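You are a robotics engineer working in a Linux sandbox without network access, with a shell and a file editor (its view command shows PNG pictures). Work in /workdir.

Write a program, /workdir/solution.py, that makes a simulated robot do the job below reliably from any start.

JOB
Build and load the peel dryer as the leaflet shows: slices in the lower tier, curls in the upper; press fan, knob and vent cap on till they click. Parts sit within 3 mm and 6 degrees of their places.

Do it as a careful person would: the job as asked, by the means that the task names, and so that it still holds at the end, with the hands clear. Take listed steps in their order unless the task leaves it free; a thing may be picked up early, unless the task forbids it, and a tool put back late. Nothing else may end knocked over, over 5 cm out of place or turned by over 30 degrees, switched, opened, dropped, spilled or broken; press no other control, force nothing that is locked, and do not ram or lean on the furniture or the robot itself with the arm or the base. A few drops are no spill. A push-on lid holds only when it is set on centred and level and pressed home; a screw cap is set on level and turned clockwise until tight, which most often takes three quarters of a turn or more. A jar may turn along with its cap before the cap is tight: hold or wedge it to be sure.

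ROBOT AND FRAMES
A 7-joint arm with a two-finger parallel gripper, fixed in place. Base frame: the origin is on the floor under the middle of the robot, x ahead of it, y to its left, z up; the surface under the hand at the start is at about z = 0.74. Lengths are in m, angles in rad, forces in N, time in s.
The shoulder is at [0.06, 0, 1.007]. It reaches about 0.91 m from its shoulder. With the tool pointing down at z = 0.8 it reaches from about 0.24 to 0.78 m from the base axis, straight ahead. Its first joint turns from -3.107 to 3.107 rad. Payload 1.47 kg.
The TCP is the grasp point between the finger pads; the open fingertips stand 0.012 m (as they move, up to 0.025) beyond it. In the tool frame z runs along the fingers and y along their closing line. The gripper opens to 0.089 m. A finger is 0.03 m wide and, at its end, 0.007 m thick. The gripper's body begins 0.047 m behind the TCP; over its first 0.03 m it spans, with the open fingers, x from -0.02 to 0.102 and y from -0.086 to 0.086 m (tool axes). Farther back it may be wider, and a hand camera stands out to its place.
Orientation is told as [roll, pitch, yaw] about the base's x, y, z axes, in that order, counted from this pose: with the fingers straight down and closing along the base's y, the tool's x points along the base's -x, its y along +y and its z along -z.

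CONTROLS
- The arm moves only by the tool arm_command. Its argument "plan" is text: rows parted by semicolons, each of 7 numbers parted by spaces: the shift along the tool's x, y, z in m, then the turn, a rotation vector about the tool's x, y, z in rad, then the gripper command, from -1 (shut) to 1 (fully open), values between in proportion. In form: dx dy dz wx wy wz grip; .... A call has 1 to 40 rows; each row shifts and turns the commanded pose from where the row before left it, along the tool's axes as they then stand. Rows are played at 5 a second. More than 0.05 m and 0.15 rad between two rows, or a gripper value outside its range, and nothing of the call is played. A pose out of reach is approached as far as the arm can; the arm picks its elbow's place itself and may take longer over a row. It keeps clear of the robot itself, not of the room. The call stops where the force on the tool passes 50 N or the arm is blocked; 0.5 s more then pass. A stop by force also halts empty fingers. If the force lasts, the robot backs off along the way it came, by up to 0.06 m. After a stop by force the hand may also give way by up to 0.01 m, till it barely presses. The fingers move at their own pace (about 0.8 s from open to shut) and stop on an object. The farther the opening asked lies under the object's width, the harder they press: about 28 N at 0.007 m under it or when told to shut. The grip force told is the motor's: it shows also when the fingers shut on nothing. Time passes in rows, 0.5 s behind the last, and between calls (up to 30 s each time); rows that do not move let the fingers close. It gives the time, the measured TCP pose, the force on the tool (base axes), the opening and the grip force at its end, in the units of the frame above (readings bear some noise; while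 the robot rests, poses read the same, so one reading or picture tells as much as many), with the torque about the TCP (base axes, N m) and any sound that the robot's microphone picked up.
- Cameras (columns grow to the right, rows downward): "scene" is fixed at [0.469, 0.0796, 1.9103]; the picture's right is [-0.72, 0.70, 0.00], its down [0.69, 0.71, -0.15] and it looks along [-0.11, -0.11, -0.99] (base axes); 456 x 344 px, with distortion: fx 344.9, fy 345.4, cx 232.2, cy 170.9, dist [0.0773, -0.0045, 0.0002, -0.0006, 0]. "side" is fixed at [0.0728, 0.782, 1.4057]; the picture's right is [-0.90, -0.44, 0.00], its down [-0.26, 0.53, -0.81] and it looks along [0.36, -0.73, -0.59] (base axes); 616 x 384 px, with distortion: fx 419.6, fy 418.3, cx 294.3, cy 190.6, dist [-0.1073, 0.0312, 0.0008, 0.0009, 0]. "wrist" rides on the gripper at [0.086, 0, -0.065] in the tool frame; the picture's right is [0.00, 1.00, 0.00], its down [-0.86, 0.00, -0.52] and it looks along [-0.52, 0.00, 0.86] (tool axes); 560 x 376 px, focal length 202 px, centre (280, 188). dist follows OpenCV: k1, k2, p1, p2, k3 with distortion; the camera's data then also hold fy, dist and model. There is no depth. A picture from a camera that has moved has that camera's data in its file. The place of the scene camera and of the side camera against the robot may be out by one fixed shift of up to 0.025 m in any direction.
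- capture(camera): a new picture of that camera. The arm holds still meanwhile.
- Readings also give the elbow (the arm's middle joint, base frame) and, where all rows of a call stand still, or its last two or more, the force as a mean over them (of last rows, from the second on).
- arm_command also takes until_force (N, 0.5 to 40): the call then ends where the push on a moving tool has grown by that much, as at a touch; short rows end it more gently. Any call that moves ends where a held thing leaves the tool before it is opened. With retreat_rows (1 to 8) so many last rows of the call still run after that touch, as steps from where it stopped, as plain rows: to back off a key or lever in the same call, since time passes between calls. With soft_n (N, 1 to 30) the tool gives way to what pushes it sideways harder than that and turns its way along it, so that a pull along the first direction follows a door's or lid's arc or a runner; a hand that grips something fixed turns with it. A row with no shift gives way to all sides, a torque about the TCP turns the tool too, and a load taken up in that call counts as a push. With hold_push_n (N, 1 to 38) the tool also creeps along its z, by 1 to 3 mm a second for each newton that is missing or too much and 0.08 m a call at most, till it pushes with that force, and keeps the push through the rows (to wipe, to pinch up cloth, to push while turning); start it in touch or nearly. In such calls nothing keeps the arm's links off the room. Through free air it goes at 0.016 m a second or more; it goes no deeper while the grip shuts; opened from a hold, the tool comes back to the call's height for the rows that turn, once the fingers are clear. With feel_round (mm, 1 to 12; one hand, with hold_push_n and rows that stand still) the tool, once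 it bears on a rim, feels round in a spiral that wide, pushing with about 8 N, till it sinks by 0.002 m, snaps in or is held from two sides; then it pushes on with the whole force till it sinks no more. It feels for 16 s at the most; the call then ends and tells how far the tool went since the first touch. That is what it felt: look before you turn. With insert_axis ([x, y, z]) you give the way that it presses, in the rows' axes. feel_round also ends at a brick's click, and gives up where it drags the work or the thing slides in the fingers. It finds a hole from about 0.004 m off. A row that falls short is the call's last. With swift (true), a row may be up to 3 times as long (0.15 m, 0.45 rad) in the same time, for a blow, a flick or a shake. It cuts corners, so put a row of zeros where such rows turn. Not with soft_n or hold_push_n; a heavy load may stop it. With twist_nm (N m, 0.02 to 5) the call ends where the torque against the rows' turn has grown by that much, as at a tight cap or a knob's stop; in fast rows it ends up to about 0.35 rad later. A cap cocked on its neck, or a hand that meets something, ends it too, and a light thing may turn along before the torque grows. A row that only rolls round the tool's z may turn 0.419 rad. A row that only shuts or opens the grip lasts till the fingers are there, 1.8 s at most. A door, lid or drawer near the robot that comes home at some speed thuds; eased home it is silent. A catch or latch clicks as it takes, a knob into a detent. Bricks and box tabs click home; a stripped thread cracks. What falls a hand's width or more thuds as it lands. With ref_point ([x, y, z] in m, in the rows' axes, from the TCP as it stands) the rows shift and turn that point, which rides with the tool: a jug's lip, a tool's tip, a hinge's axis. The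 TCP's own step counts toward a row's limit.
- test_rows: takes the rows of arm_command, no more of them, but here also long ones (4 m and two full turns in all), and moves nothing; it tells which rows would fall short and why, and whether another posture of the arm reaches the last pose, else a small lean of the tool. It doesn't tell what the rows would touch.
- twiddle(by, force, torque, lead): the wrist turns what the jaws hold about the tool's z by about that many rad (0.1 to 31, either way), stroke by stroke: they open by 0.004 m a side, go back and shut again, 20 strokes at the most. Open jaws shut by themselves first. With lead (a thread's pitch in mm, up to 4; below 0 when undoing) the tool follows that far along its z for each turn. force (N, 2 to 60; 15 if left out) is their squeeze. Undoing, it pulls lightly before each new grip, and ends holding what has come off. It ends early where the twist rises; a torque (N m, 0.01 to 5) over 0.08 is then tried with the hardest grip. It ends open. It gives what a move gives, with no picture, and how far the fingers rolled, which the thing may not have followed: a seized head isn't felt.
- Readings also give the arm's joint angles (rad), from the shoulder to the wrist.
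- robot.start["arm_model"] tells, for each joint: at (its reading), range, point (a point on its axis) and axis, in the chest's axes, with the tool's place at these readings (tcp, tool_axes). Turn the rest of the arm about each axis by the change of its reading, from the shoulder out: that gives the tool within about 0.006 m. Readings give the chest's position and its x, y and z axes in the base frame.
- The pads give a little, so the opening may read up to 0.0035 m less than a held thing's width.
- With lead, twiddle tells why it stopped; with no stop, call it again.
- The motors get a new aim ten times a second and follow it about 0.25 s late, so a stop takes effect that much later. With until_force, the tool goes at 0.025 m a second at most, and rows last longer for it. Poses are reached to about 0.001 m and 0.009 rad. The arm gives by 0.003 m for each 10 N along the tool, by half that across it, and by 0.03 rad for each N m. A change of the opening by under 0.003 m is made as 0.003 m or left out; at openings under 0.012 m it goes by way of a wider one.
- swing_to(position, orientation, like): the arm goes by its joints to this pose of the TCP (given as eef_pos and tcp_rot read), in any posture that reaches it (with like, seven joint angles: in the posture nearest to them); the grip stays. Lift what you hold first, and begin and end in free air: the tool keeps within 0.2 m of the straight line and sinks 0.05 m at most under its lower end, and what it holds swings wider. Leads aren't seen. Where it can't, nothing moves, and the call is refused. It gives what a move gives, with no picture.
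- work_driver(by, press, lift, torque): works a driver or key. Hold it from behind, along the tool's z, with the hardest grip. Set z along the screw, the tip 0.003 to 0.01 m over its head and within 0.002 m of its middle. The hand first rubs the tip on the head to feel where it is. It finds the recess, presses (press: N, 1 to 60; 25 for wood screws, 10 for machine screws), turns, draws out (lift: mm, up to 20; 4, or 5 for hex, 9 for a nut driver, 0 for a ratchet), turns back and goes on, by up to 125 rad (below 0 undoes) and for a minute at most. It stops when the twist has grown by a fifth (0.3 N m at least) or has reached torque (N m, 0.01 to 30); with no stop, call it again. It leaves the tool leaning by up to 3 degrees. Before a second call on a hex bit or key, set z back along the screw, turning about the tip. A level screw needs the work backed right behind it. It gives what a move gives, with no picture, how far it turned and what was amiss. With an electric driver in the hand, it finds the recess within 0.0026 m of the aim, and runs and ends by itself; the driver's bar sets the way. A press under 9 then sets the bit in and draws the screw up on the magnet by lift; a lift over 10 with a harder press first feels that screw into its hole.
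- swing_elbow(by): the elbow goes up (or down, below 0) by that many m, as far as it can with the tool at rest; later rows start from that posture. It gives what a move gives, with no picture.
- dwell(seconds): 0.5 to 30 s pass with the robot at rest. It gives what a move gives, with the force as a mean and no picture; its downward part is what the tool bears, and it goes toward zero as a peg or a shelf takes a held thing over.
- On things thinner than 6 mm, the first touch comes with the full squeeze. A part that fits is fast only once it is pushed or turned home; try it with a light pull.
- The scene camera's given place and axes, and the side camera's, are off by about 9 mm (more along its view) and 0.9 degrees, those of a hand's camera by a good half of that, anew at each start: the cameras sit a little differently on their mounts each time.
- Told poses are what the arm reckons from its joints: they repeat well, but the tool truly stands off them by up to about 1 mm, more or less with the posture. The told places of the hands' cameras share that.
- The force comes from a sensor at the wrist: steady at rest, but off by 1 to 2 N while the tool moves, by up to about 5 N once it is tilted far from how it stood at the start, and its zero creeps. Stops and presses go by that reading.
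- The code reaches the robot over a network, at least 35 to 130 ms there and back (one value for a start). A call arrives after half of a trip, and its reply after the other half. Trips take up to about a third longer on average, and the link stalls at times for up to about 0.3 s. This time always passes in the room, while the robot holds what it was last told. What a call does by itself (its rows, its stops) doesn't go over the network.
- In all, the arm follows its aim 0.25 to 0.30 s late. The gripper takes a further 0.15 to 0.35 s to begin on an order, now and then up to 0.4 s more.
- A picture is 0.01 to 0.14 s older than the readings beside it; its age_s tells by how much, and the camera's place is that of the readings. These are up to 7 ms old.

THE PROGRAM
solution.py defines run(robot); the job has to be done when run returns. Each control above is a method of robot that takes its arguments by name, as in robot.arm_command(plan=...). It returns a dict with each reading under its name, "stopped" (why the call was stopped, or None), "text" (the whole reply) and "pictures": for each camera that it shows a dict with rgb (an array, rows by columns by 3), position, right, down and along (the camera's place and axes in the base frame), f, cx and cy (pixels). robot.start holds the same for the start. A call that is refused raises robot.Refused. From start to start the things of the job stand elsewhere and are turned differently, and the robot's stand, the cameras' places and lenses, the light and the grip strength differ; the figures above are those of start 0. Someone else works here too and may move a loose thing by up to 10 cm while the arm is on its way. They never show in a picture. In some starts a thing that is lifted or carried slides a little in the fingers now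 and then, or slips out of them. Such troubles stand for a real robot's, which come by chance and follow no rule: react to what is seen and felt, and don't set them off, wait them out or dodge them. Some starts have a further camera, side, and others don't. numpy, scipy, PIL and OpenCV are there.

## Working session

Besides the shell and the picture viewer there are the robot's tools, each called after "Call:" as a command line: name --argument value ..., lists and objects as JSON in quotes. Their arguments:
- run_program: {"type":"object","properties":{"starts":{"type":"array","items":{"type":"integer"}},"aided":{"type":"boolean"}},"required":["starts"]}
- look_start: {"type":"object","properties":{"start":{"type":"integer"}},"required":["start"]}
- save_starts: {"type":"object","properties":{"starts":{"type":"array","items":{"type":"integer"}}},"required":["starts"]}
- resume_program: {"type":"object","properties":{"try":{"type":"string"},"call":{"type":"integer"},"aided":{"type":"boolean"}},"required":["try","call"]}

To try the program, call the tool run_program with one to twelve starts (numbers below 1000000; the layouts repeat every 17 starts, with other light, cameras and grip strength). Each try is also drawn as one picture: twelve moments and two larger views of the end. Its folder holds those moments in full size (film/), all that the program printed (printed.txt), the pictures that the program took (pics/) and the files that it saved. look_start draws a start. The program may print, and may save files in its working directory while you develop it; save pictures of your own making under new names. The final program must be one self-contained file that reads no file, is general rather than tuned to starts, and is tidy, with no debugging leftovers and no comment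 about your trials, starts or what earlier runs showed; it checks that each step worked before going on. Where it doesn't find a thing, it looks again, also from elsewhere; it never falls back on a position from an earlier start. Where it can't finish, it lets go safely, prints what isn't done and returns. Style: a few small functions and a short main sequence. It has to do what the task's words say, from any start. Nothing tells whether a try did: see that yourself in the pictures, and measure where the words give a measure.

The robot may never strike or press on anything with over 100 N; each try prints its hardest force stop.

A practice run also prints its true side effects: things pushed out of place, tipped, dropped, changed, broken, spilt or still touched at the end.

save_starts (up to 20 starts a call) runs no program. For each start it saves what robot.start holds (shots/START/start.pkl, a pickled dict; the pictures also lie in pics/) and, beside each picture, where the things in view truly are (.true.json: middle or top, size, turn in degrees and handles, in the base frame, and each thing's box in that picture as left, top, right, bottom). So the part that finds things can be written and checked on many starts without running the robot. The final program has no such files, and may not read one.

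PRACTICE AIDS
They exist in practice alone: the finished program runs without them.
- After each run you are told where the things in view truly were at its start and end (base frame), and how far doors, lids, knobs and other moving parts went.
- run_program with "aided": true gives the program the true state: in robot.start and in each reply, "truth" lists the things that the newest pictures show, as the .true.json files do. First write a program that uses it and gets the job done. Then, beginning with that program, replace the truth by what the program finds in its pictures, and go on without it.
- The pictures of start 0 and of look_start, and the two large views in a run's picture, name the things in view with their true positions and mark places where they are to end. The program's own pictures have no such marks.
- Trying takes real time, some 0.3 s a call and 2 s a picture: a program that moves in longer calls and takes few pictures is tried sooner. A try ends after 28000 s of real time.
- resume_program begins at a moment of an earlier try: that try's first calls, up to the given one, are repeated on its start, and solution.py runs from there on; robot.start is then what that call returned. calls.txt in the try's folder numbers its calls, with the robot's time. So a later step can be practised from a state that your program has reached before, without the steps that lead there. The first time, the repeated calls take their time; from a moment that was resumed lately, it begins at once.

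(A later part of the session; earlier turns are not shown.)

```bash
cd /workdir && cat src/d_world.py src/e_arm.py src/f_bench.py
```

```text
def nearest_turn(T, like, period):
    """The pose that looks the same as T and is turned most nearly as like is."""
    turn = numbers(inv(T) @ like)[5]
    return T @ pose(yaw=np.round(turn / period) * period if period else turn)


def calibrate(camera, views, base):
    """Finds the camera's true place on the hand from views of the base, and returns the base's pose."""
    marks, mount = [], camera.mount
    for view in views:
        fits = [fit(BASE, T, [view], [9, 9, 9, 0.03, 0.03, 0.1])
                for height in (-14, -7, 0, 7, 14) for T in view.search(BASE, base @ pose(z=height), 30)[:1]]
        best = max(fits, key=lambda T: support(BASE, T, [view]), default=base)
        if support(BASE, best, [view]) > 0.7:
            marks.append((view, *view.marks(BASE, nearest_turn(best, base, BASE.period), 1.5)))
    if len(marks) < 4:
        raise Trouble("the base is not clearly seen")

    def misses(x):
        camera.mount, at = mount @ pose(*x[:6]), base @ pose(*x[6:])
        return np.concatenate([((view.project(apply(at, points)) - uv) * across).sum(axis=1) for view, points, uv, across in marks]
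                              + [x / [6, 6, 9, 0.02, 0.02, 0.02, 50, 50, 0.01, 0.001, 0.001, 0.2]])

    x = least_squares(misses, np.zeros(12), x_scale="jac", loss="soft_l1", f_scale=0.4).x
    camera.mount, base = mount @ pose(*x[:6]), base @ pose(*x[6:])
    rim = np.vstack([view.colours(apply(base, BASE.patch[None, :, :3]))[0] for view, *_ in marks])
    camera.white = camera.white * np.median(rim, axis=0)
    panel = line((-60, -95, 26), (60, -95, 26))[:, :3]
    return max((base @ pose(yaw=k * pi / 2) for k in range(4)),
               key=lambda T: sum(view.tints(white, apply(T, panel)).sum() for view, *_ in marks))


# ---------------------------------------------------------------- moving

class Arm:
    """The robot's controls in terms of hand poses, with a model of its joints."""
    TOOL = np.array([-1.0, 1.0, -1.0])

    def __init__(self, robot):
        self.robot, self.asked, self.sounds = robot, 89.0, ""
        self.model = {name: np.array(value, float) for name, value in robot.start["arm_model"].items()}
        self.read(robot.start)
        self.aim = self.hand

    def read(self, reply):
        self.hand = pose(*np.multiply(reply["eef_pos"], 1000), *reply["tcp_rot"])
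        self.opening, self.squeeze = reply["opening"] * 1000, reply["grasp_force"]
        self.joints, self.force, self.stopped = np.array(reply["joint angles"]), np.array(reply["force"]), reply.get("stopped") or ""
        self.sounds += str(reply.get("heard") or "")

    def forward(self, joints):
        """The hand's pose at these joint angles, and its Jacobian."""
        R, shift, axes, points = np.eye(3), np.array(self.robot.start["chest position"]), [], []
        for axis, point, turn in zip(self.model["axis"], self.model["point"], joints - self.model["at"]):
            axes.append(R @ axis)
            points.append(R @ point + shift)
            R = R @ cv2.Rodrigues(axis * turn)[0]
            shift = points[-1] - R @ point
        T, tcp = np.eye(4), R @ self.model["tcp"] + shift
        T[:3, :3], T[:3, 3] = R @ self.model["tool_axes"].T * self.TOOL, tcp * 1000
        return T, np.c_[np.cross(axes, tcp - points), axes].T

    def joints_for(self, T):
        """Joint angles that reach T with the elbow up and the wrist bent, well within their ranges; None if there are none."""
        joints = np.array([bearing(T), 0.3, 0, 2.0, 0, 0.9, (bearing(T) - np.arctan2(-T[0, 1], T[1, 1])) % (2 * pi) - pi])
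        for _ in range(15):
            at, J = self.forward(joints)
            miss = np.r_[(T - at)[:3, 3] / 1000, cv2.Rodrigues(T[:3, :3] @ at[:3, :3].T)[0][:, 0]]
            if np.abs(miss).max() < 1e-4:
                low, high = self.model["range"].T + [[0.2], [-0.2]]
                low[[1, 3, 5]] = -0.6, 0.68, 0.25 if joints[1] < 0.6 else 0.1
                return joints if ((joints > low) & (joints < high)).all() else None
            J[:, 2] = 0
            step = np.linalg.solve(J.T @ J + 1e-4 * np.eye(7), J.T @ miss)
            joints = joints + step * min(1, 0.5 / np.abs(step).max())
        return None

    def reaches(self, *poses):
        return all(self.joints_for(T) is not None for T in poses)

    def within_reach(self, poses):
        """A list with the first of the poses that can be reached, if there is one."""
        return list(islice(filter(self.reaches, poses), 1))

    def holds(self):
        return self.squeeze > 1 and self.opening > 3

    def rest(self):
        """Lets the arm and the fingers come to a stand, and reads them."""
        for _ in range(4):
            before = self.opening
            self.read(self.robot.dwell(seconds=0.5))
            if abs(self.opening - before) < 1:
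                break

    def keeps(self):
        """Whether the fingers have the part, after closing by their smallest step if they barely press."""
        self.rest()
        if not self.holds():
            self.grip(self.asked - 3.1)
            self.rest()
        return self.holds()

    def slid(self):
        """Whether the last call ended because the held part stirred in the fingers, though they still have it."""
        stirred = "left the tool" in self.stopped
        if stirred and not self.keeps():
            raise Trouble("the part slipped out of the fingers")
        return stirred

    def arc(self, start, end, pace):
        """The poses that the hand passes on its way by the joints, about pace mm apart."""
        a, b = self.joints if start is self.hand else self.joints_for(start), self.joints_for(end)
        return [self.forward(joints)[0] for joints in np.linspace(a, b, int(max(distance(start, end), 220 * np.abs(b - a).max()) / pace) + 3)]

    def swing(self, T):
        try:
            self.read(self.robot.swing_to(position=(T[:3, 3] / 1000).tolist(), orientation=numbers(T)[3:].tolist(),
                                          like=self.joints_for(T).tolist()))
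            self.aim = self.hand if self.stopped else T
        except self.robot.Refused:
            self.follow(self.arc(self.hand, T, 20)[1:])
        if self.slid():
            self.move(T)
        if self.stopped:
            raise Trouble(f"the arm was stopped: {self.stopped}")

    def play(self, rows, **options):
        grip = self.asked / 44.5 - 1
        self.read(self.robot.arm_command(plan="; ".join(" ".join(f"{x:.6f}" for x in (*row, grip)) for row in rows), **options))
        if self.stopped:
            self.aim = self.hand

    def follow(self, path, **options):
        """Goes through the poses, one a row. Returns whether it got to the last unhindered."""
        while path:
            part = path[:40]
            self.play([twist(A, B) * np.r_[self.TOOL / 1000, self.TOOL] for A, B in zip([self.aim] + part, part)], **options)
            if self.slid():
                part = part[:1 + np.argmin([distance(T, self.hand) + 100 * angle(T, self.hand) for T in part])]
            elif self.stopped:
                return False
            else:
                self.aim = part[-1]
            path = path[len(part):]
        return True

    def move(self, T, pace=12, **options):
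        """Goes straight to T, pace mm a row. Returns whether it got there unhindered."""
        rest, arrived = self.force, self.follow(between(self.aim, T, pace), **options)
        if norm(self.force - rest) < 2.5 and norm(rest) < 6:
            self.aim = pose(*0.25 * (self.hand - self.aim)[:3, 3]) @ self.aim
        return arrived

    def grip(self, opening):
        self.asked = float(np.clip(opening, 0, 89))
        self.play(np.zeros((3, 6)))

    def feel_round(self):
        """Pushes down lightly and circles until the held part sinks."""
        self.play(np.zeros((3, 6)), hold_push_n=9, feel_round=4, insert_axis=(self.hand[2, :3] * -self.TOOL).tolist())
        self.aim = self.hand


# ---------------------------------------------------------------- the bench

class Bench:
    """What is known of the bench: the dryer so far, the loose things, and what the hand holds."""
    def __init__(self, robot):
        self.arm, self.camera = Arm(robot), Camera()
        self.base, self.built, self.loose, self.leaflet, self.holder, self.spots = None, [], [], [], [], []
        self.held, self.grip, self.tried, self.rounds = None, None, [], 0

    def dryer(self, but=None):
        return moved([solid for thing in self.built if thing is not but for solid in thing.solids()], self.base) if self.built else []

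    def obstacles(self, but=None):
        return self.dryer() + self.leaflet + self.holder + [solid for thing in self.loose if thing is not but for solid in thing.solids()]

    def look(self):
        self.arm.rest()
        picture = self.arm.robot.capture(camera="wrist")["pictures"]["wrist"]
        near = hand_solids(self.arm.opening) + (self.held.solids() if self.held else [])
        return View(self.camera, picture, self.arm.hand, moved(near, self.arm.hand) + self.leaflet)

    def bulk(self):
        """Points on the hand and on what it holds."""
        held = [apply(self.held.pose, self.held.kind.bounds * [k, k, 1]) for k in (1, 0.65, 0.3)] if self.held else []
        return np.vstack([hand_points(self.arm.opening), *held])

    def travel(self, target):
        """Swings to the target by the lowest route that keeps clear of everything known."""
        arm, points, solids = self.arm, self.bulk(), self.obstacles() + [box(-2000, 2000, -2000, 2000, 0, TABLE + 8)]

        def raised(T, height):
            return arm.within_reach(pose(-back * np.cos(bearing(T)), -back * np.sin(bearing(T)), max(height - T[2, 3], 0)) @ T
                                    for back in (0, 40, -40, 80, -80, 120, -120, 180, 240))

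        def room(route):
            return min(clearance(apply(T, points), solids) for A, B in zip([arm.hand] + route, route) for T in arm.arc(A, B, 20)[1:])

        if not arm.reaches(target):
            raise Trouble("out of reach")
        wanted, best = min(20, 0.7 * min(clearance(apply(T, points), solids) for T in (arm.hand, target))), None
        for height in (0, TABLE + 150, TABLE + 220, TABLE + 290, TABLE + 360):
            route = [via for T in (arm.hand, target) if T[2, 3] < height for via in raised(T, height)] + [target]
            best = max(best or (-np.inf,), (room(route), route), key=lambda option: option[0])
            if best[0] >= wanted:
                break
        if best[0] < min(wanted, 3):
            raise Trouble("no clear way")
        for T in best[1]:
            arm.swing(T)

    def carry(self, target):
        """Takes the held part to the target steadily, by the way on which it hangs lowest, so that it cannot fall far."""
        arm, points, solids = self.arm, self.bulk(), self.obstacles()
        arc = arm.arc(arm.hand, target, 15) if arm.reaches(target) else []
        aside = np.cross([0, 0, 1], (target - arm.hand)[:3, 3]) / (apart(target, arm.hand) + 100)

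        def lowest(T):
            at = apply(T, points)
            rises = TABLE + np.arange(21, 300, 5) - at[:, 2].min()
            return T[2, 3] + next((rise for rise in rises if clearance(at + [0, 0, rise], solids) > 9), np.inf)

        def way(bow):
            path = [pose(*aside * bow * sin(pi * k / (len(arc) - 1))) @ T for k, T in enumerate(arc)]
            heights = [lowest(T) for T in path[:-1]] + [max(lowest(target), target[2, 3])]
            for T, height in zip(path, minimum_filter1d(maximum_filter1d(heights, 9), 7)):
                T[2, 3] = height
            return np.mean(heights) + 0.02 * abs(bow), path

        ways = [way(bow) for bow in (0, 60, -60, 120, -120, 190, -190) if arc]
        path = cheapest(ways, lambda path, _: 0 if arm.reaches(*path[1:]) else np.inf)[1]
        route = path + [target] if path else [pose(z=40) @ arm.aim]
        arm.follow([T for A, B in zip([arm.aim] + route, route) for T in between(A, B, 20)])
        self.travel(target)

    def look_from(self, poses):
        views = []
        for T in poses:
            try:
                self.travel(T)
                views.append(self.look())
            except Trouble:
                continue
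        return views

    def overviews(self, azimuth):
        """Pictures of the whole bench, from other spots in each round."""
        shift, self.rounds = (0, 9, -9)[self.rounds % 3], self.rounds + 1
        spots = [(-32, 440, 0), (-26, 620, 35), (0, 540, 35), (26, 620, 35), (32, 440, 0)]
        return self.look_from(pose(yaw=azimuth + radians(turn + shift)) @ pose(reach, 0, TABLE + 320 + abs(3 * shift), pitch=radians(lean), yaw=pi)
                              for turn, reach, lean in spots)

    def refresh(self, views, span, kinds=LOOSE):
        """Brings the list of loose things up to date with what these pictures show, searching them for these kinds."""
        views, found = [view.behind(self.dryer()) for view in views], []
        for thing in self.loose:
            showing = [view for view in views if view.sees(apply(thing.pose, thing.kind.outline[:, :3])).mean() > 0.8]
            if showing:
                anew, score = settle(thing.kind, thing.pose, showing, trust=TRUST), likeness(thing.kind, thing.pose, showing, TRUST)
                thing = anew if anew.score > score + 0.04 else Thing(thing.kind, thing.pose, score)
            found.append(thing)
        for view, kind in product(views, [kind for kind in kinds if sum(thing.kind is kind for thing in self.built) < kind.count]):
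            for T in view.search(kind, pose(*apply(view.hand, [-50, 0, 0])[:2], TABLE + 8), span):
                known = any(thing.kind is kind and thing.score > 0.7 and apart(thing.pose, T) < 12 for thing in found)
                if not known and apart(T, self.base) > 70 and likeness(kind, T, [view]) > 0.15:
                    found.append(settle(kind, T, [view] + [other for other in views if other is not view], (0, -8, 7)))
        self.loose = distinct(found)

    def survey(self, kinds):
        self.refresh(self.overviews(np.arctan2(self.base[1, 3], self.base[0, 3])), 400, kinds)

    def hunt(self, kinds, spot):
        """Looks from three sides under a spot for a part that may have come to rest at any height and tilt."""
        x, y, z = spot[:3, 3]
        sides = [[pose(x, y, z, pitch=lean, yaw=bearing(spot) + pi) @ pose(yaw=turn) @ pose(0, 0, 130) for lean in (0, 0.3, 0.6, 0.9)]
                 for turn in (-2.1, 0, 2.1)]
        views = [view.behind(self.dryer()) for view in self.look_from(T for side in sides for T in self.arm.within_reach(side))]
        known = [thing.pose for thing in self.loose if thing.kind in kinds] + [self.base @ thing.pose for thing in self.built if thing.kind in kinds]
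        level = [pose(x, y, height) for height in np.arange(TABLE, z + 5, 8)]

        def new(T):
            return all(distance(T, other) > 15 for other in known)

        found = []
        for planes in (level, [T for plane in level[::2] for T in leaning(plane, (0.35, 0.7), 8)]):
            for kind in kinds:
                starts = [T for plane, view in product(planes, views) for T in view.search(kind, plane, 110) if new(T)]
                starts.sort(key=lambda T: -likeness(kind, T, views))
                found += [thing for thing in (settle(kind, T, views) for T in starts[:6]) if new(thing.pose)]
            if any(thing.score > 0.8 for thing in found):
                break
        for thing in distinct(found)[:1]:
            if thing.kind.period:
                thing.pose = nearest_turn(thing.pose, spot @ inv(thing.kind.upright), thing.kind.period)
            self.loose.append(thing)

    def begin(self):
        """Finds the base, calibrates the camera on it, and finds the leaflet and the parts."""
        start = np.arctan2(self.arm.hand[1, 3], self.arm.hand[0, 3])
        for turn in (0, 0.7, -0.7, 1.4, -1.4):
            first = self.look_from([pose(yaw=start + turn) @ pose(430, 0, TABLE + 390, pitch=radians(15), yaw=pi)])
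            found = [settle(BASE, T, first) for view in first for T in view.search(BASE, pose(*view.hand[:2, 3], TABLE), 520)]
            base = max(found, key=lambda thing: thing.score, default=None)
            if base and base.score > 0.65:
                break
        else:
            raise Trouble("the base was not found")
        x, y, _, _, _, yaw = numbers(base.pose)
        far = self.overviews(np.arctan2(y, x))
        self.find_leaflet(far, pose(x, y, TABLE, yaw=bearing(base.pose)))
        near = self.look_from(pose(x, y, TABLE + height, yaw=bearing(base.pose) + radians(turn)) @ pose(25)
                              for turn, height in ((45, 260), (135, 190), (225, 260), (315, 190)))
        self.base = calibrate(self.camera, near + first + far[::2], pose(x, y, TABLE, yaw=yaw))
        self.built = [Thing(BASE, np.eye(4))]
        self.refresh([view.behind(self.leaflet) for view in first + far], 400)
        self.holder = [solid for thing in self.loose if thing.kind is FILTER for solid in moved(HOLDER, thing.pose)]
        spots = [pose(*(a.pose + b.pose)[:2, 3] / 2, TABLE) for a, b in combinations_with_replacement(self.loose, 2)]
        self.spots = [spot for spot in spots if all(apart(spot, thing.pose) > 50 for thing in self.loose if thing.kind is SLICE)]

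    def find_leaflet(self, views, near):
        fits = [fit(LEAFLET, T, views, [20, 20, 2, 0.005, 0.02, 0.1]) for view in views for T in view.search(LEAFLET, near, 450)[:2]]
        best = max(fits, key=lambda T: likeness(LEAFLET, T, views), default=None)
        if best is not None and likeness(LEAFLET, best, views) > 0.6:
            self.leaflet = moved(LEAFLET.solids, best)

    def track(self, views):
        """Measures anew where the dryer stands, by its topmost frame."""
        top = [thing for thing in self.built if thing.kind in (BASE, TIER, LID)][-1]
        kind, was = top.kind, pose(*self.base[:2, 3], TABLE, yaw=numbers(self.base)[5]) @ top.pose
        views, slack = [view.behind(self.dryer(but=top)) for view in views], [5, 5, 0.7, 0.002, 0.002, 0.05]
        if sum(len(view.trace(kind, was)[0]) for view in views) < 15:
            return
        T = fit(kind, was, views, slack)
        if likeness(kind, T, views, TRUST) < 0.6:
            starts = [nearest_turn(start, was, kind.period) for view in views for start in view.search(kind, was, 120)]
            T = max([T] + [fit(kind, start, views, slack) for start in starts], key=lambda T: likeness(kind, T, views, TRUST))
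        if likeness(kind, T, views, TRUST) < 0.4:
            raise Trouble("the dryer is not clearly seen")
        self.base = T @ inv(top.pose)

    def watch_held(self, view):
        """Measures how the held part sits in the fingers; a slide is believed only where it shows plainly."""
        kind, was, views = self.held.kind, self.held.pose, [view.in_hand(hand_solids(self.arm.opening))]
        if not (self.arm.holds() or self.arm.keeps()):
            raise Trouble(f"the {kind.name} is no longer in the fingers")
        if kind is FILTER:
            return
        turn, tilt = 0.1 * bool(kind.period), 0.01 if kind.radius > 50 else 0.002
        T = fit(kind, was, views, [2, 2, 0.1, tilt, tilt, turn])
        slid = max((fit(kind, pose(z=-drop) @ was, views, [1.5, 1.5, 4, 0.06, 0.06, turn]) for drop in (0, 3, 6, 9)),
                   key=lambda T: support(kind, T, views))
        if apart(T, was) > 2 or support(kind, slid, views) > support(kind, T, views) + (0.03 if kind.radius > 50 else 0.15):
            T = slid
        elif kind.radius < 50:
            T = pose(0.7 * (was - T)[0, 3]) @ T
        self.held = Thing(kind, T, support(kind, T, views))
```

```bash
cd /workdir && cat src/g_job.py
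```

```text
# ---------------------------------------------------------------- planning

HOVER = 14
RETRIES = 8


def grip_pose(grip, spin, lean, offset, rise):
    """The hand's pose on a part, with the fingers' low corner at the wanted height."""
    corner = np.copysign(min(15 * np.cos(lean), 1.5 / np.tan(abs(lean) + 1e-6)), lean)
    return (pose(yaw=spin) @ pose(corner + offset, 0, grip.tips + rise, pitch=lean)
            @ pose(-np.copysign(15, lean), 0, fingertip(grip.width)))


def spread(grip, taking):
    """The opening with which the fingers come to a part or leave it."""
    return grip.width + ((10 if grip.soft else 16) if taking else (4.5 if grip.soft else 9))


def top_view(kind, hand):
    return hand @ pose(50, 0, 200 if kind.radius > 50 else 150)


def seat_view(kind, hand):
    return pose(z=80 if kind.radius > 50 else 60) @ hand @ pose(30)


def crowding(points, poses, solids):
    """A cost that grows as the hand comes near to things."""
    room = min(clearance(apply(T, points), solids) for T in poses)
    return np.inf if room < 0.2 else 6 / min(room, 12) - 0.5


def awkwardness(hand):
    """A cost for leaning the hand and for turning its camera toward the robot."""
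    lean = np.arccos(min(hand[2, 2], 1))
    return lean * (5 + 2 * lean) + 0.3 * (1 + np.cos(numbers(hand)[5] - bearing(hand))) if lean < 1.25 else np.inf


def plan_seat(bench, step, seats, grip, held):
    """The cost, and the seat turned as it suits the hand, for a part that sits in the hand at held."""
    points, solids = hand_points(spread(grip, False)), bench.obstacles()

    def hand(seat):
        return bench.base @ seat @ pose(z=step.fall) @ inv(held)

    def extra(seat, limit):
        T = hand(seat)
        cost = crowding(points, [T, pose(z=15) @ T, T @ pose(z=25)], solids)
        return cost if cost < limit and bench.arm.reaches(T, seat_view(step.kind, T)) else np.inf

    return cheapest([(awkwardness(hand(seat @ turn)), seat @ turn) for seat in seats for turn in step.kind.turns], extra)


def grounded(hand, points):
    """Whether the gripper, behind its fingers, comes down to the bench."""
    return apply(hand, points[points[:, 2] > 10])[:, 2].min() < TABLE + 13


def plan_grip(bench, step, seats, part, steady, rough=False):
    """The hand's pose on the part that serves best to take it and to seat it, or else to right it; if rough, as though it lay level."""
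    grip, at, onward = GRIPS[part.kind], levelled(part.pose) if rough else part.pose, {}
    floor = box(-2000, 2000, -2000, 2000, 0, TABLE - 8 if at[2, 2] > 0.99 else apply(at, part.kind.bounds)[:, 2].min() - 1)
    points, solids = hand_points(spread(grip, True)), np.array(bench.obstacles(but=part) + [floor])

    def then(held):
        lean, beneath = np.arctan2(-held[0, 2], held[2, 2]), -apply(inv(held), points[points[:, 2] < 10])[:, 2].min()
        righting = 25 + 12 * max(lean - 1.05, -0.52 - lean, 0) + 0.2 * np.clip(beneath, 0, 12)
        return min(righting, plan_seat(bench, step, seats, grip, held)[0]) if part.kind is step.kind else righting

    def extra(choice, limit):
        T = at @ grip_pose(grip, *choice)
        way = [T, T @ pose(z=20), T @ pose(z=45), pose(z=50) @ T, pose(z=90) @ T] + [top_view(part.kind, T)] * (not steady)
        shape = (choice[0] * bool(part.kind.period), *choice[1:])
        if onward.get(shape, 0) > limit or grounded(T, points) or not bench.arm.reaches(*way[::2], way[-1]):
            return np.inf
        cost = crowding(points, way, solids)
        if cost < limit and shape not in onward:
            onward[shape] = then(inv(grip_pose(grip, *shape)) @ part.kind.upright)
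        return cost + onward.get(shape, np.inf)

    def cost(choice):
        T = at @ grip_pose(grip, *choice)
        repeats = sum(distance(T, other) < 30 and abs(T[:3, 1] @ other[:3, 1]) > 0.85 for other in bench.tried)
        hiding = bool(part.kind.period) * sin(2 * choice[0]) ** 2
        return awkwardness(T) + 0.5 * choice[3] + steady * angle(T, bench.arm.hand) + 2 * repeats + hiding

    leans = radians([0, 10, 20, 30, 37, 44, 50, 56, 62, -10, -20, -30, -42, -54])
    choice = cheapest([(cost(choice), choice) for choice in product(grip.spins, leans, grip.offsets, (0, 2))], extra)[1]
    if choice is None:
        raise Trouble(f"there is no way to grip the {part.kind.name}")
    return at @ grip_pose(grip, *choice)


def plan_rest(bench):
    """The hand's pose that holds its part over a free spot, as upright as the hand allows."""
    kind, held, points, solids = bench.held.kind, bench.held.pose, bench.bulk(), np.array(bench.obstacles())

    def drawback(spot):
        room = clearance(apply(spot, [[0, 0, 12]]), solids, kind.radius + 70)
        used = sum(apart(spot, T) < 40 for T in bench.tried)
        return apart(spot, bench.arm.hand) / 200 + abs(norm(spot[:2, 3]) - 580) / 80 - room / 15 + 2 * used

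    spots, options = [], []
    for spot in sorted(bench.spots, key=drawback):
        spots += [spot] * all(apart(spot, other) > 60 for other in spots)
    for tilt, yaw, turn in product((0, 0.25, 0.5, 0.8, 1.1, pi / 2), np.arange(12) * pi / 6, kind.turns):
        rest = pose(pitch=tilt, yaw=yaw) @ turn
        hand = pose(z=-apply(rest, kind.bounds)[:, 2].min()) @ rest @ inv(held)
        options += [(14 * tilt + awkwardness(spot @ hand) + 0.5 * rank, spot @ hand) for rank, spot in enumerate(spots[:5]) if hand[2, 2] > 0.3]

    def extra(T, _):
        clear = not grounded(T, points) and bench.arm.reaches(T, pose(z=40) @ T)
        return crowding(points, [T, T @ pose(z=25)], solids) if clear else np.inf

    hand = cheapest(options, extra)[1]
    if hand is None:
        raise Trouble(f"there is no place to set the {kind.name} down")
    return pose(z=TABLE + 21 - apply(hand, points)[:, 2].min()) @ hand


# ---------------------------------------------------------------- taking

def choose(bench, step, seats):
    """The part of the step's kind to take next, and the hand's pose on it; None if there is none."""
    parts = [thing for thing in bench.loose if thing.kind in step.forms]
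    for part in sorted(parts, key=lambda thing: (thing.score < 0.6, apart(thing.pose, bench.base))):
        with suppress(Trouble):
            return part, plan_grip(bench, step, seats, part, 0, rough=True)
    return None, None


def find(bench, step, seats):
    """Goes to look down on a part of the step's kind. Returns the part and the picture."""
    searches = [lambda: bench.survey(step.forms), lambda: bench.hunt(step.forms, bench.base @ step.seats[0] @ pose(z=50))]
    for _ in range(5):
        part, hand = choose(bench, step, seats)
        if part is None and not searches:
            break
        if part is None:
            searches.pop(0)()
            continue
        bench.travel(top_view(part.kind, hand))
        view = bench.look()
        bench.refresh([view], 150)
        for thing in bench.loose:
            if thing.kind is part.kind and apart(thing.pose, part.pose) < 15:
                return thing, view
    raise Trouble(f"no {step.kind.name} was found that can be gripped")


def measure(bench, step, seats, part, top):
    """Looks at the part from where the fingers will come at it. Returns the hand's pose on it."""
    views, hand = [top.behind(bench.dryer())], plan_grip(bench, step, seats, part, 1, rough=True)
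    for _ in range(3):
        bench.travel(hand @ pose(z=45))
        views.append(bench.look().behind(bench.dryer()))
        part.pose = settle(part.kind, part.pose, views, (0, -4, 4), TRUST, (0.35, 0.7)).pose
        if support(part.kind, part.pose, views[-1:]) < 0.35:
            bench.loose.remove(part)
            bench.hunt(step.forms, pose(z=35) @ part.pose @ part.kind.upright)
            raise Trouble(f"the {part.kind.name} is not where it seemed")
        hand = plan_grip(bench, step, seats, part, 3)
        if angle(hand, bench.arm.hand) < 0.3:
            break
    return hand


def close(arm, grip):
    """Shuts the fingers on the part: firmly, or on food just enough to hold it. Returns whether they have it."""
    arm.grip(grip.width - (2 if grip.soft else 8))
    return arm.keeps() or arm.keeps() if grip.soft else abs(arm.opening - grip.width) < 4


def take(bench, step, seats):
    """Finds a part, grips it and lifts it."""
    part, top = find(bench, step, seats)
    arm, grip, part.score = bench.arm, GRIPS[part.kind], 0.5
    arm.grip(spread(grip, True))
    hand = measure(bench, step, seats, part, top)
    bench.travel(hand @ pose(z=35))
    bench.tried.append(hand)
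    if not arm.move(hand, 2.5, until_force=5):
        arm.move(arm.hand @ pose(z=1.5))
        if distance(arm.hand, hand) > 6:
            raise Trouble(f"the fingers met something on the way to the {part.kind.name}")
    if not close(arm, grip):
        raise Trouble(f"the fingers missed the {part.kind.name}")
    bench.loose.remove(part)
    bench.held, bench.grip = Thing(step.kind, inv(arm.hand) @ part.pose @ part.kind.upright), grip
    if not arm.move(pose(z=10) @ arm.aim, 5):
        raise Trouble(f"the {part.kind.name} did not lift")


def let_go(bench):
    arm = bench.arm
    arm.grip(max(spread(bench.grip, False), arm.opening + 4) if bench.held else arm.opening + 4)
    bench.held = None
    arm.move(arm.aim @ pose(z=25), 5)
    arm.move(pose(z=40) @ arm.aim)


def recover(bench, step):
    """Sets down what the hand holds, takes the hand clear, and sees how the part now lies."""
    arm, held = bench.arm, bench.held
    with suppress(Trouble):
        if held and arm.holds():
            bench.carry(plan_rest(bench))
    with suppress(Trouble):
        if held and arm.holds():
            arm.move(pose(z=TABLE - 3 - apply(arm.aim, bench.bulk())[:, 2].min()) @ arm.aim, 0.6, until_force=2.5)
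    spot = arm.hand @ held.pose if held else None
    let_go(bench)
    if held:
        bench.hunt(step.forms, pose(z=10) @ spot)


# ---------------------------------------------------------------- seating

def standoff(kind, error):
    """How far above their places the points of a part are, given its pose in its seat's frame."""
    return apply(error, kind.bounds)[:, 2] - kind.bounds[:, 2]


def lower(bench, step, seat, attempt):
    """Leads the held part down into its seat, a little differently at each attempt. Returns whether it went in."""
    arm, kind, place = bench.arm, step.kind, bench.base @ seat
    nudge = pose(*0.6 * np.sqrt(attempt) * np.array([np.cos(2.4 * attempt), np.sin(2.4 * attempt)]))
    corner = nearest_turn(pose(), inv(seat) if kind is FILTER else inv(bench.held.pose) @ pose(yaw=pi / 4 + pi * attempt), kind.period)
    way = [pose(z=step.entry) @ corner @ stage @ inv(corner) for stage in step.way]
    goal = step.fall if step.soft else step.fall - 4

    def hand(shift):
        return place @ nudge @ shift @ inv(bench.held.pose)

    def height():
        if kind.radius > 50:
            bench.watch_held(bench.look())
        return standoff(kind, inv(place) @ arm.hand @ bench.held.pose).max()

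    if kind is FILTER:
        # The first touch on the pocket tells how far the filter hangs out of the fingers.
        arm.move(hand(pose(z=6) @ way.pop(0)), 1, until_force=4)
        arm.move(hand(pose(z=-1) @ way[0]), 0.5, until_force=2.5)
        bench.held.pose = inv(arm.hand) @ pose(z=min((hand(way[0]) - arm.hand)[2, 3] + 0.8, 0)) @ arm.hand @ bench.held.pose
    if way:
        all(arm.move(hand(stage), 1, until_force=12) for stage in way)
        if height() > step.entry - 1:
            return False
    else:
        arm.move(hand(pose(z=step.entry + 3)), 2, until_force=3)
    arm.move(hand(pose(z=goal)), 0.6, until_force=3)
    if step.clicks and height() > step.entry - 3:
        arm.feel_round()
    if height() > (step.fall + 2.5 if step.soft else step.entry - 2):
        return False
    if step.top and "snap" not in arm.sounds:
        arm.move(pose(z=goal - height()) @ arm.aim, 0.8, until_force=16)
        arm.move(arm.hand)
    return True


def seat_part(bench, step, seats):
    """Carries the held part to a seat, sets it in and lets go."""
    arm = bench.arm

    def hand(height):
        return bench.base @ seat @ pose(z=height) @ inv(bench.held.pose)

    for attempt in range(6):
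        seat, was = plan_seat(bench, step, seats, bench.grip, bench.held.pose)[1], bench.base
        if seat is None or bench.grip is not GRIPS[step.kind]:
            raise Trouble(f"the {step.kind.name} has to be set down and gripped anew")
        bench.carry(seat_view(step.kind, hand(step.fall)))
        above = bench.look()
        bench.watch_held(above)
        bench.track([above])
        if apart(was, bench.base) > 10:
            continue
        arm.move(hand(step.entry + HOVER), 5, until_force=4)
        near = bench.look()
        bench.watch_held(near)
        bench.track([above, near])
        if lower(bench, step, seat, attempt):
            return let_go(bench)
        arm.move(pose(z=step.entry + HOVER - standoff(step.kind, inv(bench.base @ seat) @ arm.hand @ bench.held.pose).min()) @ arm.aim, 4)
    raise Trouble(f"the {step.kind.name} does not go in")


def reach_down(bench, tips, opening):
    """Brings the fingers over the one of these fingertip poses that leaves most room. Returns the hand's pose there."""
    points, solids, hands = hand_points(opening), bench.obstacles(), [T @ pose(z=fingertip(opening)) for T in tips]
    hand = cheapest([(awkwardness(T), T) for T in hands],
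                    lambda T, _: crowding(points, [T], solids) if bench.arm.reaches(T, pose(z=70) @ T) else np.inf)[1]
    if hand is None:
        raise Trouble("the fingers cannot reach the part in the dryer")
    bench.arm.grip(opening)
    bench.travel(pose(z=70) @ hand)
    return hand


def press_home(bench, step):
    """Presses on the part's top with shut fingers, harder by stages. Returns whether it went home."""
    arm = bench.arm
    if "snap" in arm.sounds:
        return True
    bench.built = [thing for thing in bench.built if thing.kind is not step.kind]
    hand = reach_down(bench, [bench.base @ step.seats[0] @ pose(*step.top) @ turn for turn in step.kind.turns], 0)
    arm.move(hand @ pose(z=step.entry + 2), 5, until_force=5)
    rest, touched = arm.force, not arm.move(hand @ pose(z=-4), 0.8, until_force=4)
    target = arm.hand
    while touched and "snap" not in arm.sounds and (arm.force - rest)[2] < 37 and (hand - target)[2, 3] < 18:
        if not step.clicks and (arm.hand - hand)[2, 3] < 0:
            break
        target = pose(*0.1 * (arm.force - rest)[:2], -1.5) @ target
        touched = arm.move(target, 0.8)
    home = "snap" in arm.sounds if step.clicks else touched and abs(arm.hand - hand)[2, 3] < 2
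    arm.move(hand @ pose(z=70), 6)
    arm.grip(60)
    return home


def coax(bench, thing, seat, attempt):
    """Slides a piece of food to its seat under a light touch; a slice that is far off is tipped a little, to pass the grid."""
    arm, height, place = bench.arm, thing.kind.bounds[:, 2].max(), bench.base @ seat
    top = pose(*apply(thing.pose, [0, 0, height / 2]) + [0, 0, height / 2 + 4])
    if thing.kind is SLICE and apart(thing.pose, place) > 4 and attempt % 3:
        side = top @ pose(yaw=numbers(bench.base)[5] + np.arctan2(seat[1, 3], seat[0, 3]) + 1.1 * (-1) ** attempt) @ pose(16)
        hand = reach_down(bench, [side @ pose(pitch=0.12) @ pose(-15, yaw=yaw) for yaw in (0, pi)], 0)
    else:
        hand = reach_down(bench, [top @ turn for turn in thing.kind.turns], 14)
    arm.move(hand, 4, until_force=3)
    if not arm.move(pose(z=-8) @ hand, 0.3, until_force=2):
        arm.move(pose(*(place - thing.pose)[:2, 3]) @ arm.aim, 0.4, hold_push_n=2)
        arm.aim = arm.hand
    arm.move(pose(z=60) @ arm.aim, 5)
    arm.grip(60)


# ---------------------------------------------------------------- checking

def look_over(bench, step):
    """Pictures of the step's seats from two spots; the dryer's place is measured anew in them."""
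    middle = bench.base @ np.mean(step.seats, axis=0)
    outline, solids = apply(middle, step.kind.outline[:, :3]), bench.dryer()

    def spots(turn):
        above = pose(*middle[:3, 3], yaw=bearing(bench.base) + pi + turn)
        return [above @ pose(50, 0, 150, pitch=0.2), above @ pose(-35, 0, 120, pitch=0.2)]

    def cost(turn):
        return abs(turn) + 4 * hidden(outline, (spots(turn)[1] @ bench.camera.mount)[:3, 3], solids).mean()

    for turn in sorted(np.arange(-4, 4) * pi / 4, key=cost):
        views = bench.look_from(spots(turn)) if bench.arm.reaches(*spots(turn)) else []
        if len(views) == 2:
            with suppress(Trouble):
                if step.kind not in (TIER, LID):
                    bench.track(views)
            return [view.behind(bench.dryer()) for view in views]
    raise Trouble("the dryer cannot be looked over")


def inspect(bench, step, tolerance):
    """Counts the parts that sit in the step's seats as built, others there as loose. Returns the food that lies awry."""
    bench.built = [thing for thing in bench.built if not any(thing.pose is seat for seat in step.seats)]
    kind, views, awry = step.kind, look_over(bench, step), []
    starts = [bench.base @ seat for seat in step.seats] + views[0].search(kind, bench.base @ np.mean(step.seats, axis=0), 75)
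    for thing in distinct(settle(kind, T, views, np.arange(0, step.entry + 3, 4), TRUST) for T in starts):
        bench.loose = [other for other in bench.loose if other.kind is not kind or distance(other.pose, thing.pose) > 20]
        seat = min(step.seats, key=lambda seat: apart(bench.base @ seat, thing.pose))
        error = inv(bench.base @ seat) @ thing.pose
        lift = np.abs(standoff(kind, error)).max()
        if step.soft and apart(error, pose()) < 25 and not any(other.pose is seat for other in bench.built):
            if lift < 4:
                thing.pose = fit(kind, bench.base @ seat @ pose(*error[:2, 3]), views, [3, 3, 0.2, 0.002, 0.002, 0])
            awry += [(thing, seat)] * bool(lift >= 4 or apart(thing.pose, bench.base @ seat) > tolerance)
        elif step.soft or apart(error, pose()) > 8 or lift > (step.entry if step.top else 4):
            bench.loose.append(thing)
            continue
        bench.built.append(Thing(kind, seat))
    return awry


def carry_out(bench, step):
    """Does one step of the leaflet, trying again until it is seen, felt or heard to be done."""
    def free():
        return [seat for seat in step.seats if not any(thing.pose is seat for thing in bench.built)]

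    bench.arm.sounds, bench.tried, awry = "", [], []
    for attempt in range(len(step.seats) + RETRIES):
        try:
            for thing, seat in awry:
                bench.built = [other for other in bench.built if other.pose is not seat]
                coax(bench, thing, seat, attempt)
            if free() and not awry:
                take(bench, step, free())
                seat_part(bench, step, free())
            if step.top and press_home(bench, step):
                return bench.built.append(Thing(step.kind, step.seats[0]))
        except Trouble as trouble:
            print(f"Trying again: {trouble}.")
            with suppress(Trouble):
                recover(bench, step)
        awry = inspect(bench, step, 1.7 + 0.1 * attempt)
        if not (free() or awry or step.top):
            return None
    raise Trouble(f"the {step.kind.name} could not be fitted")


def run(robot):
    bench, left = Bench(robot), list(STEPS)
    try:
        bench.begin()
        while left:
            carry_out(bench, left[0])
            left.pop(0)
        print("The dryer is built and loaded.")
    except (Trouble, robot.Refused) as trouble:
        print(f"Stopped: {trouble}. Not done: {', '.join(step.kind.name for step in left)}.")
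```

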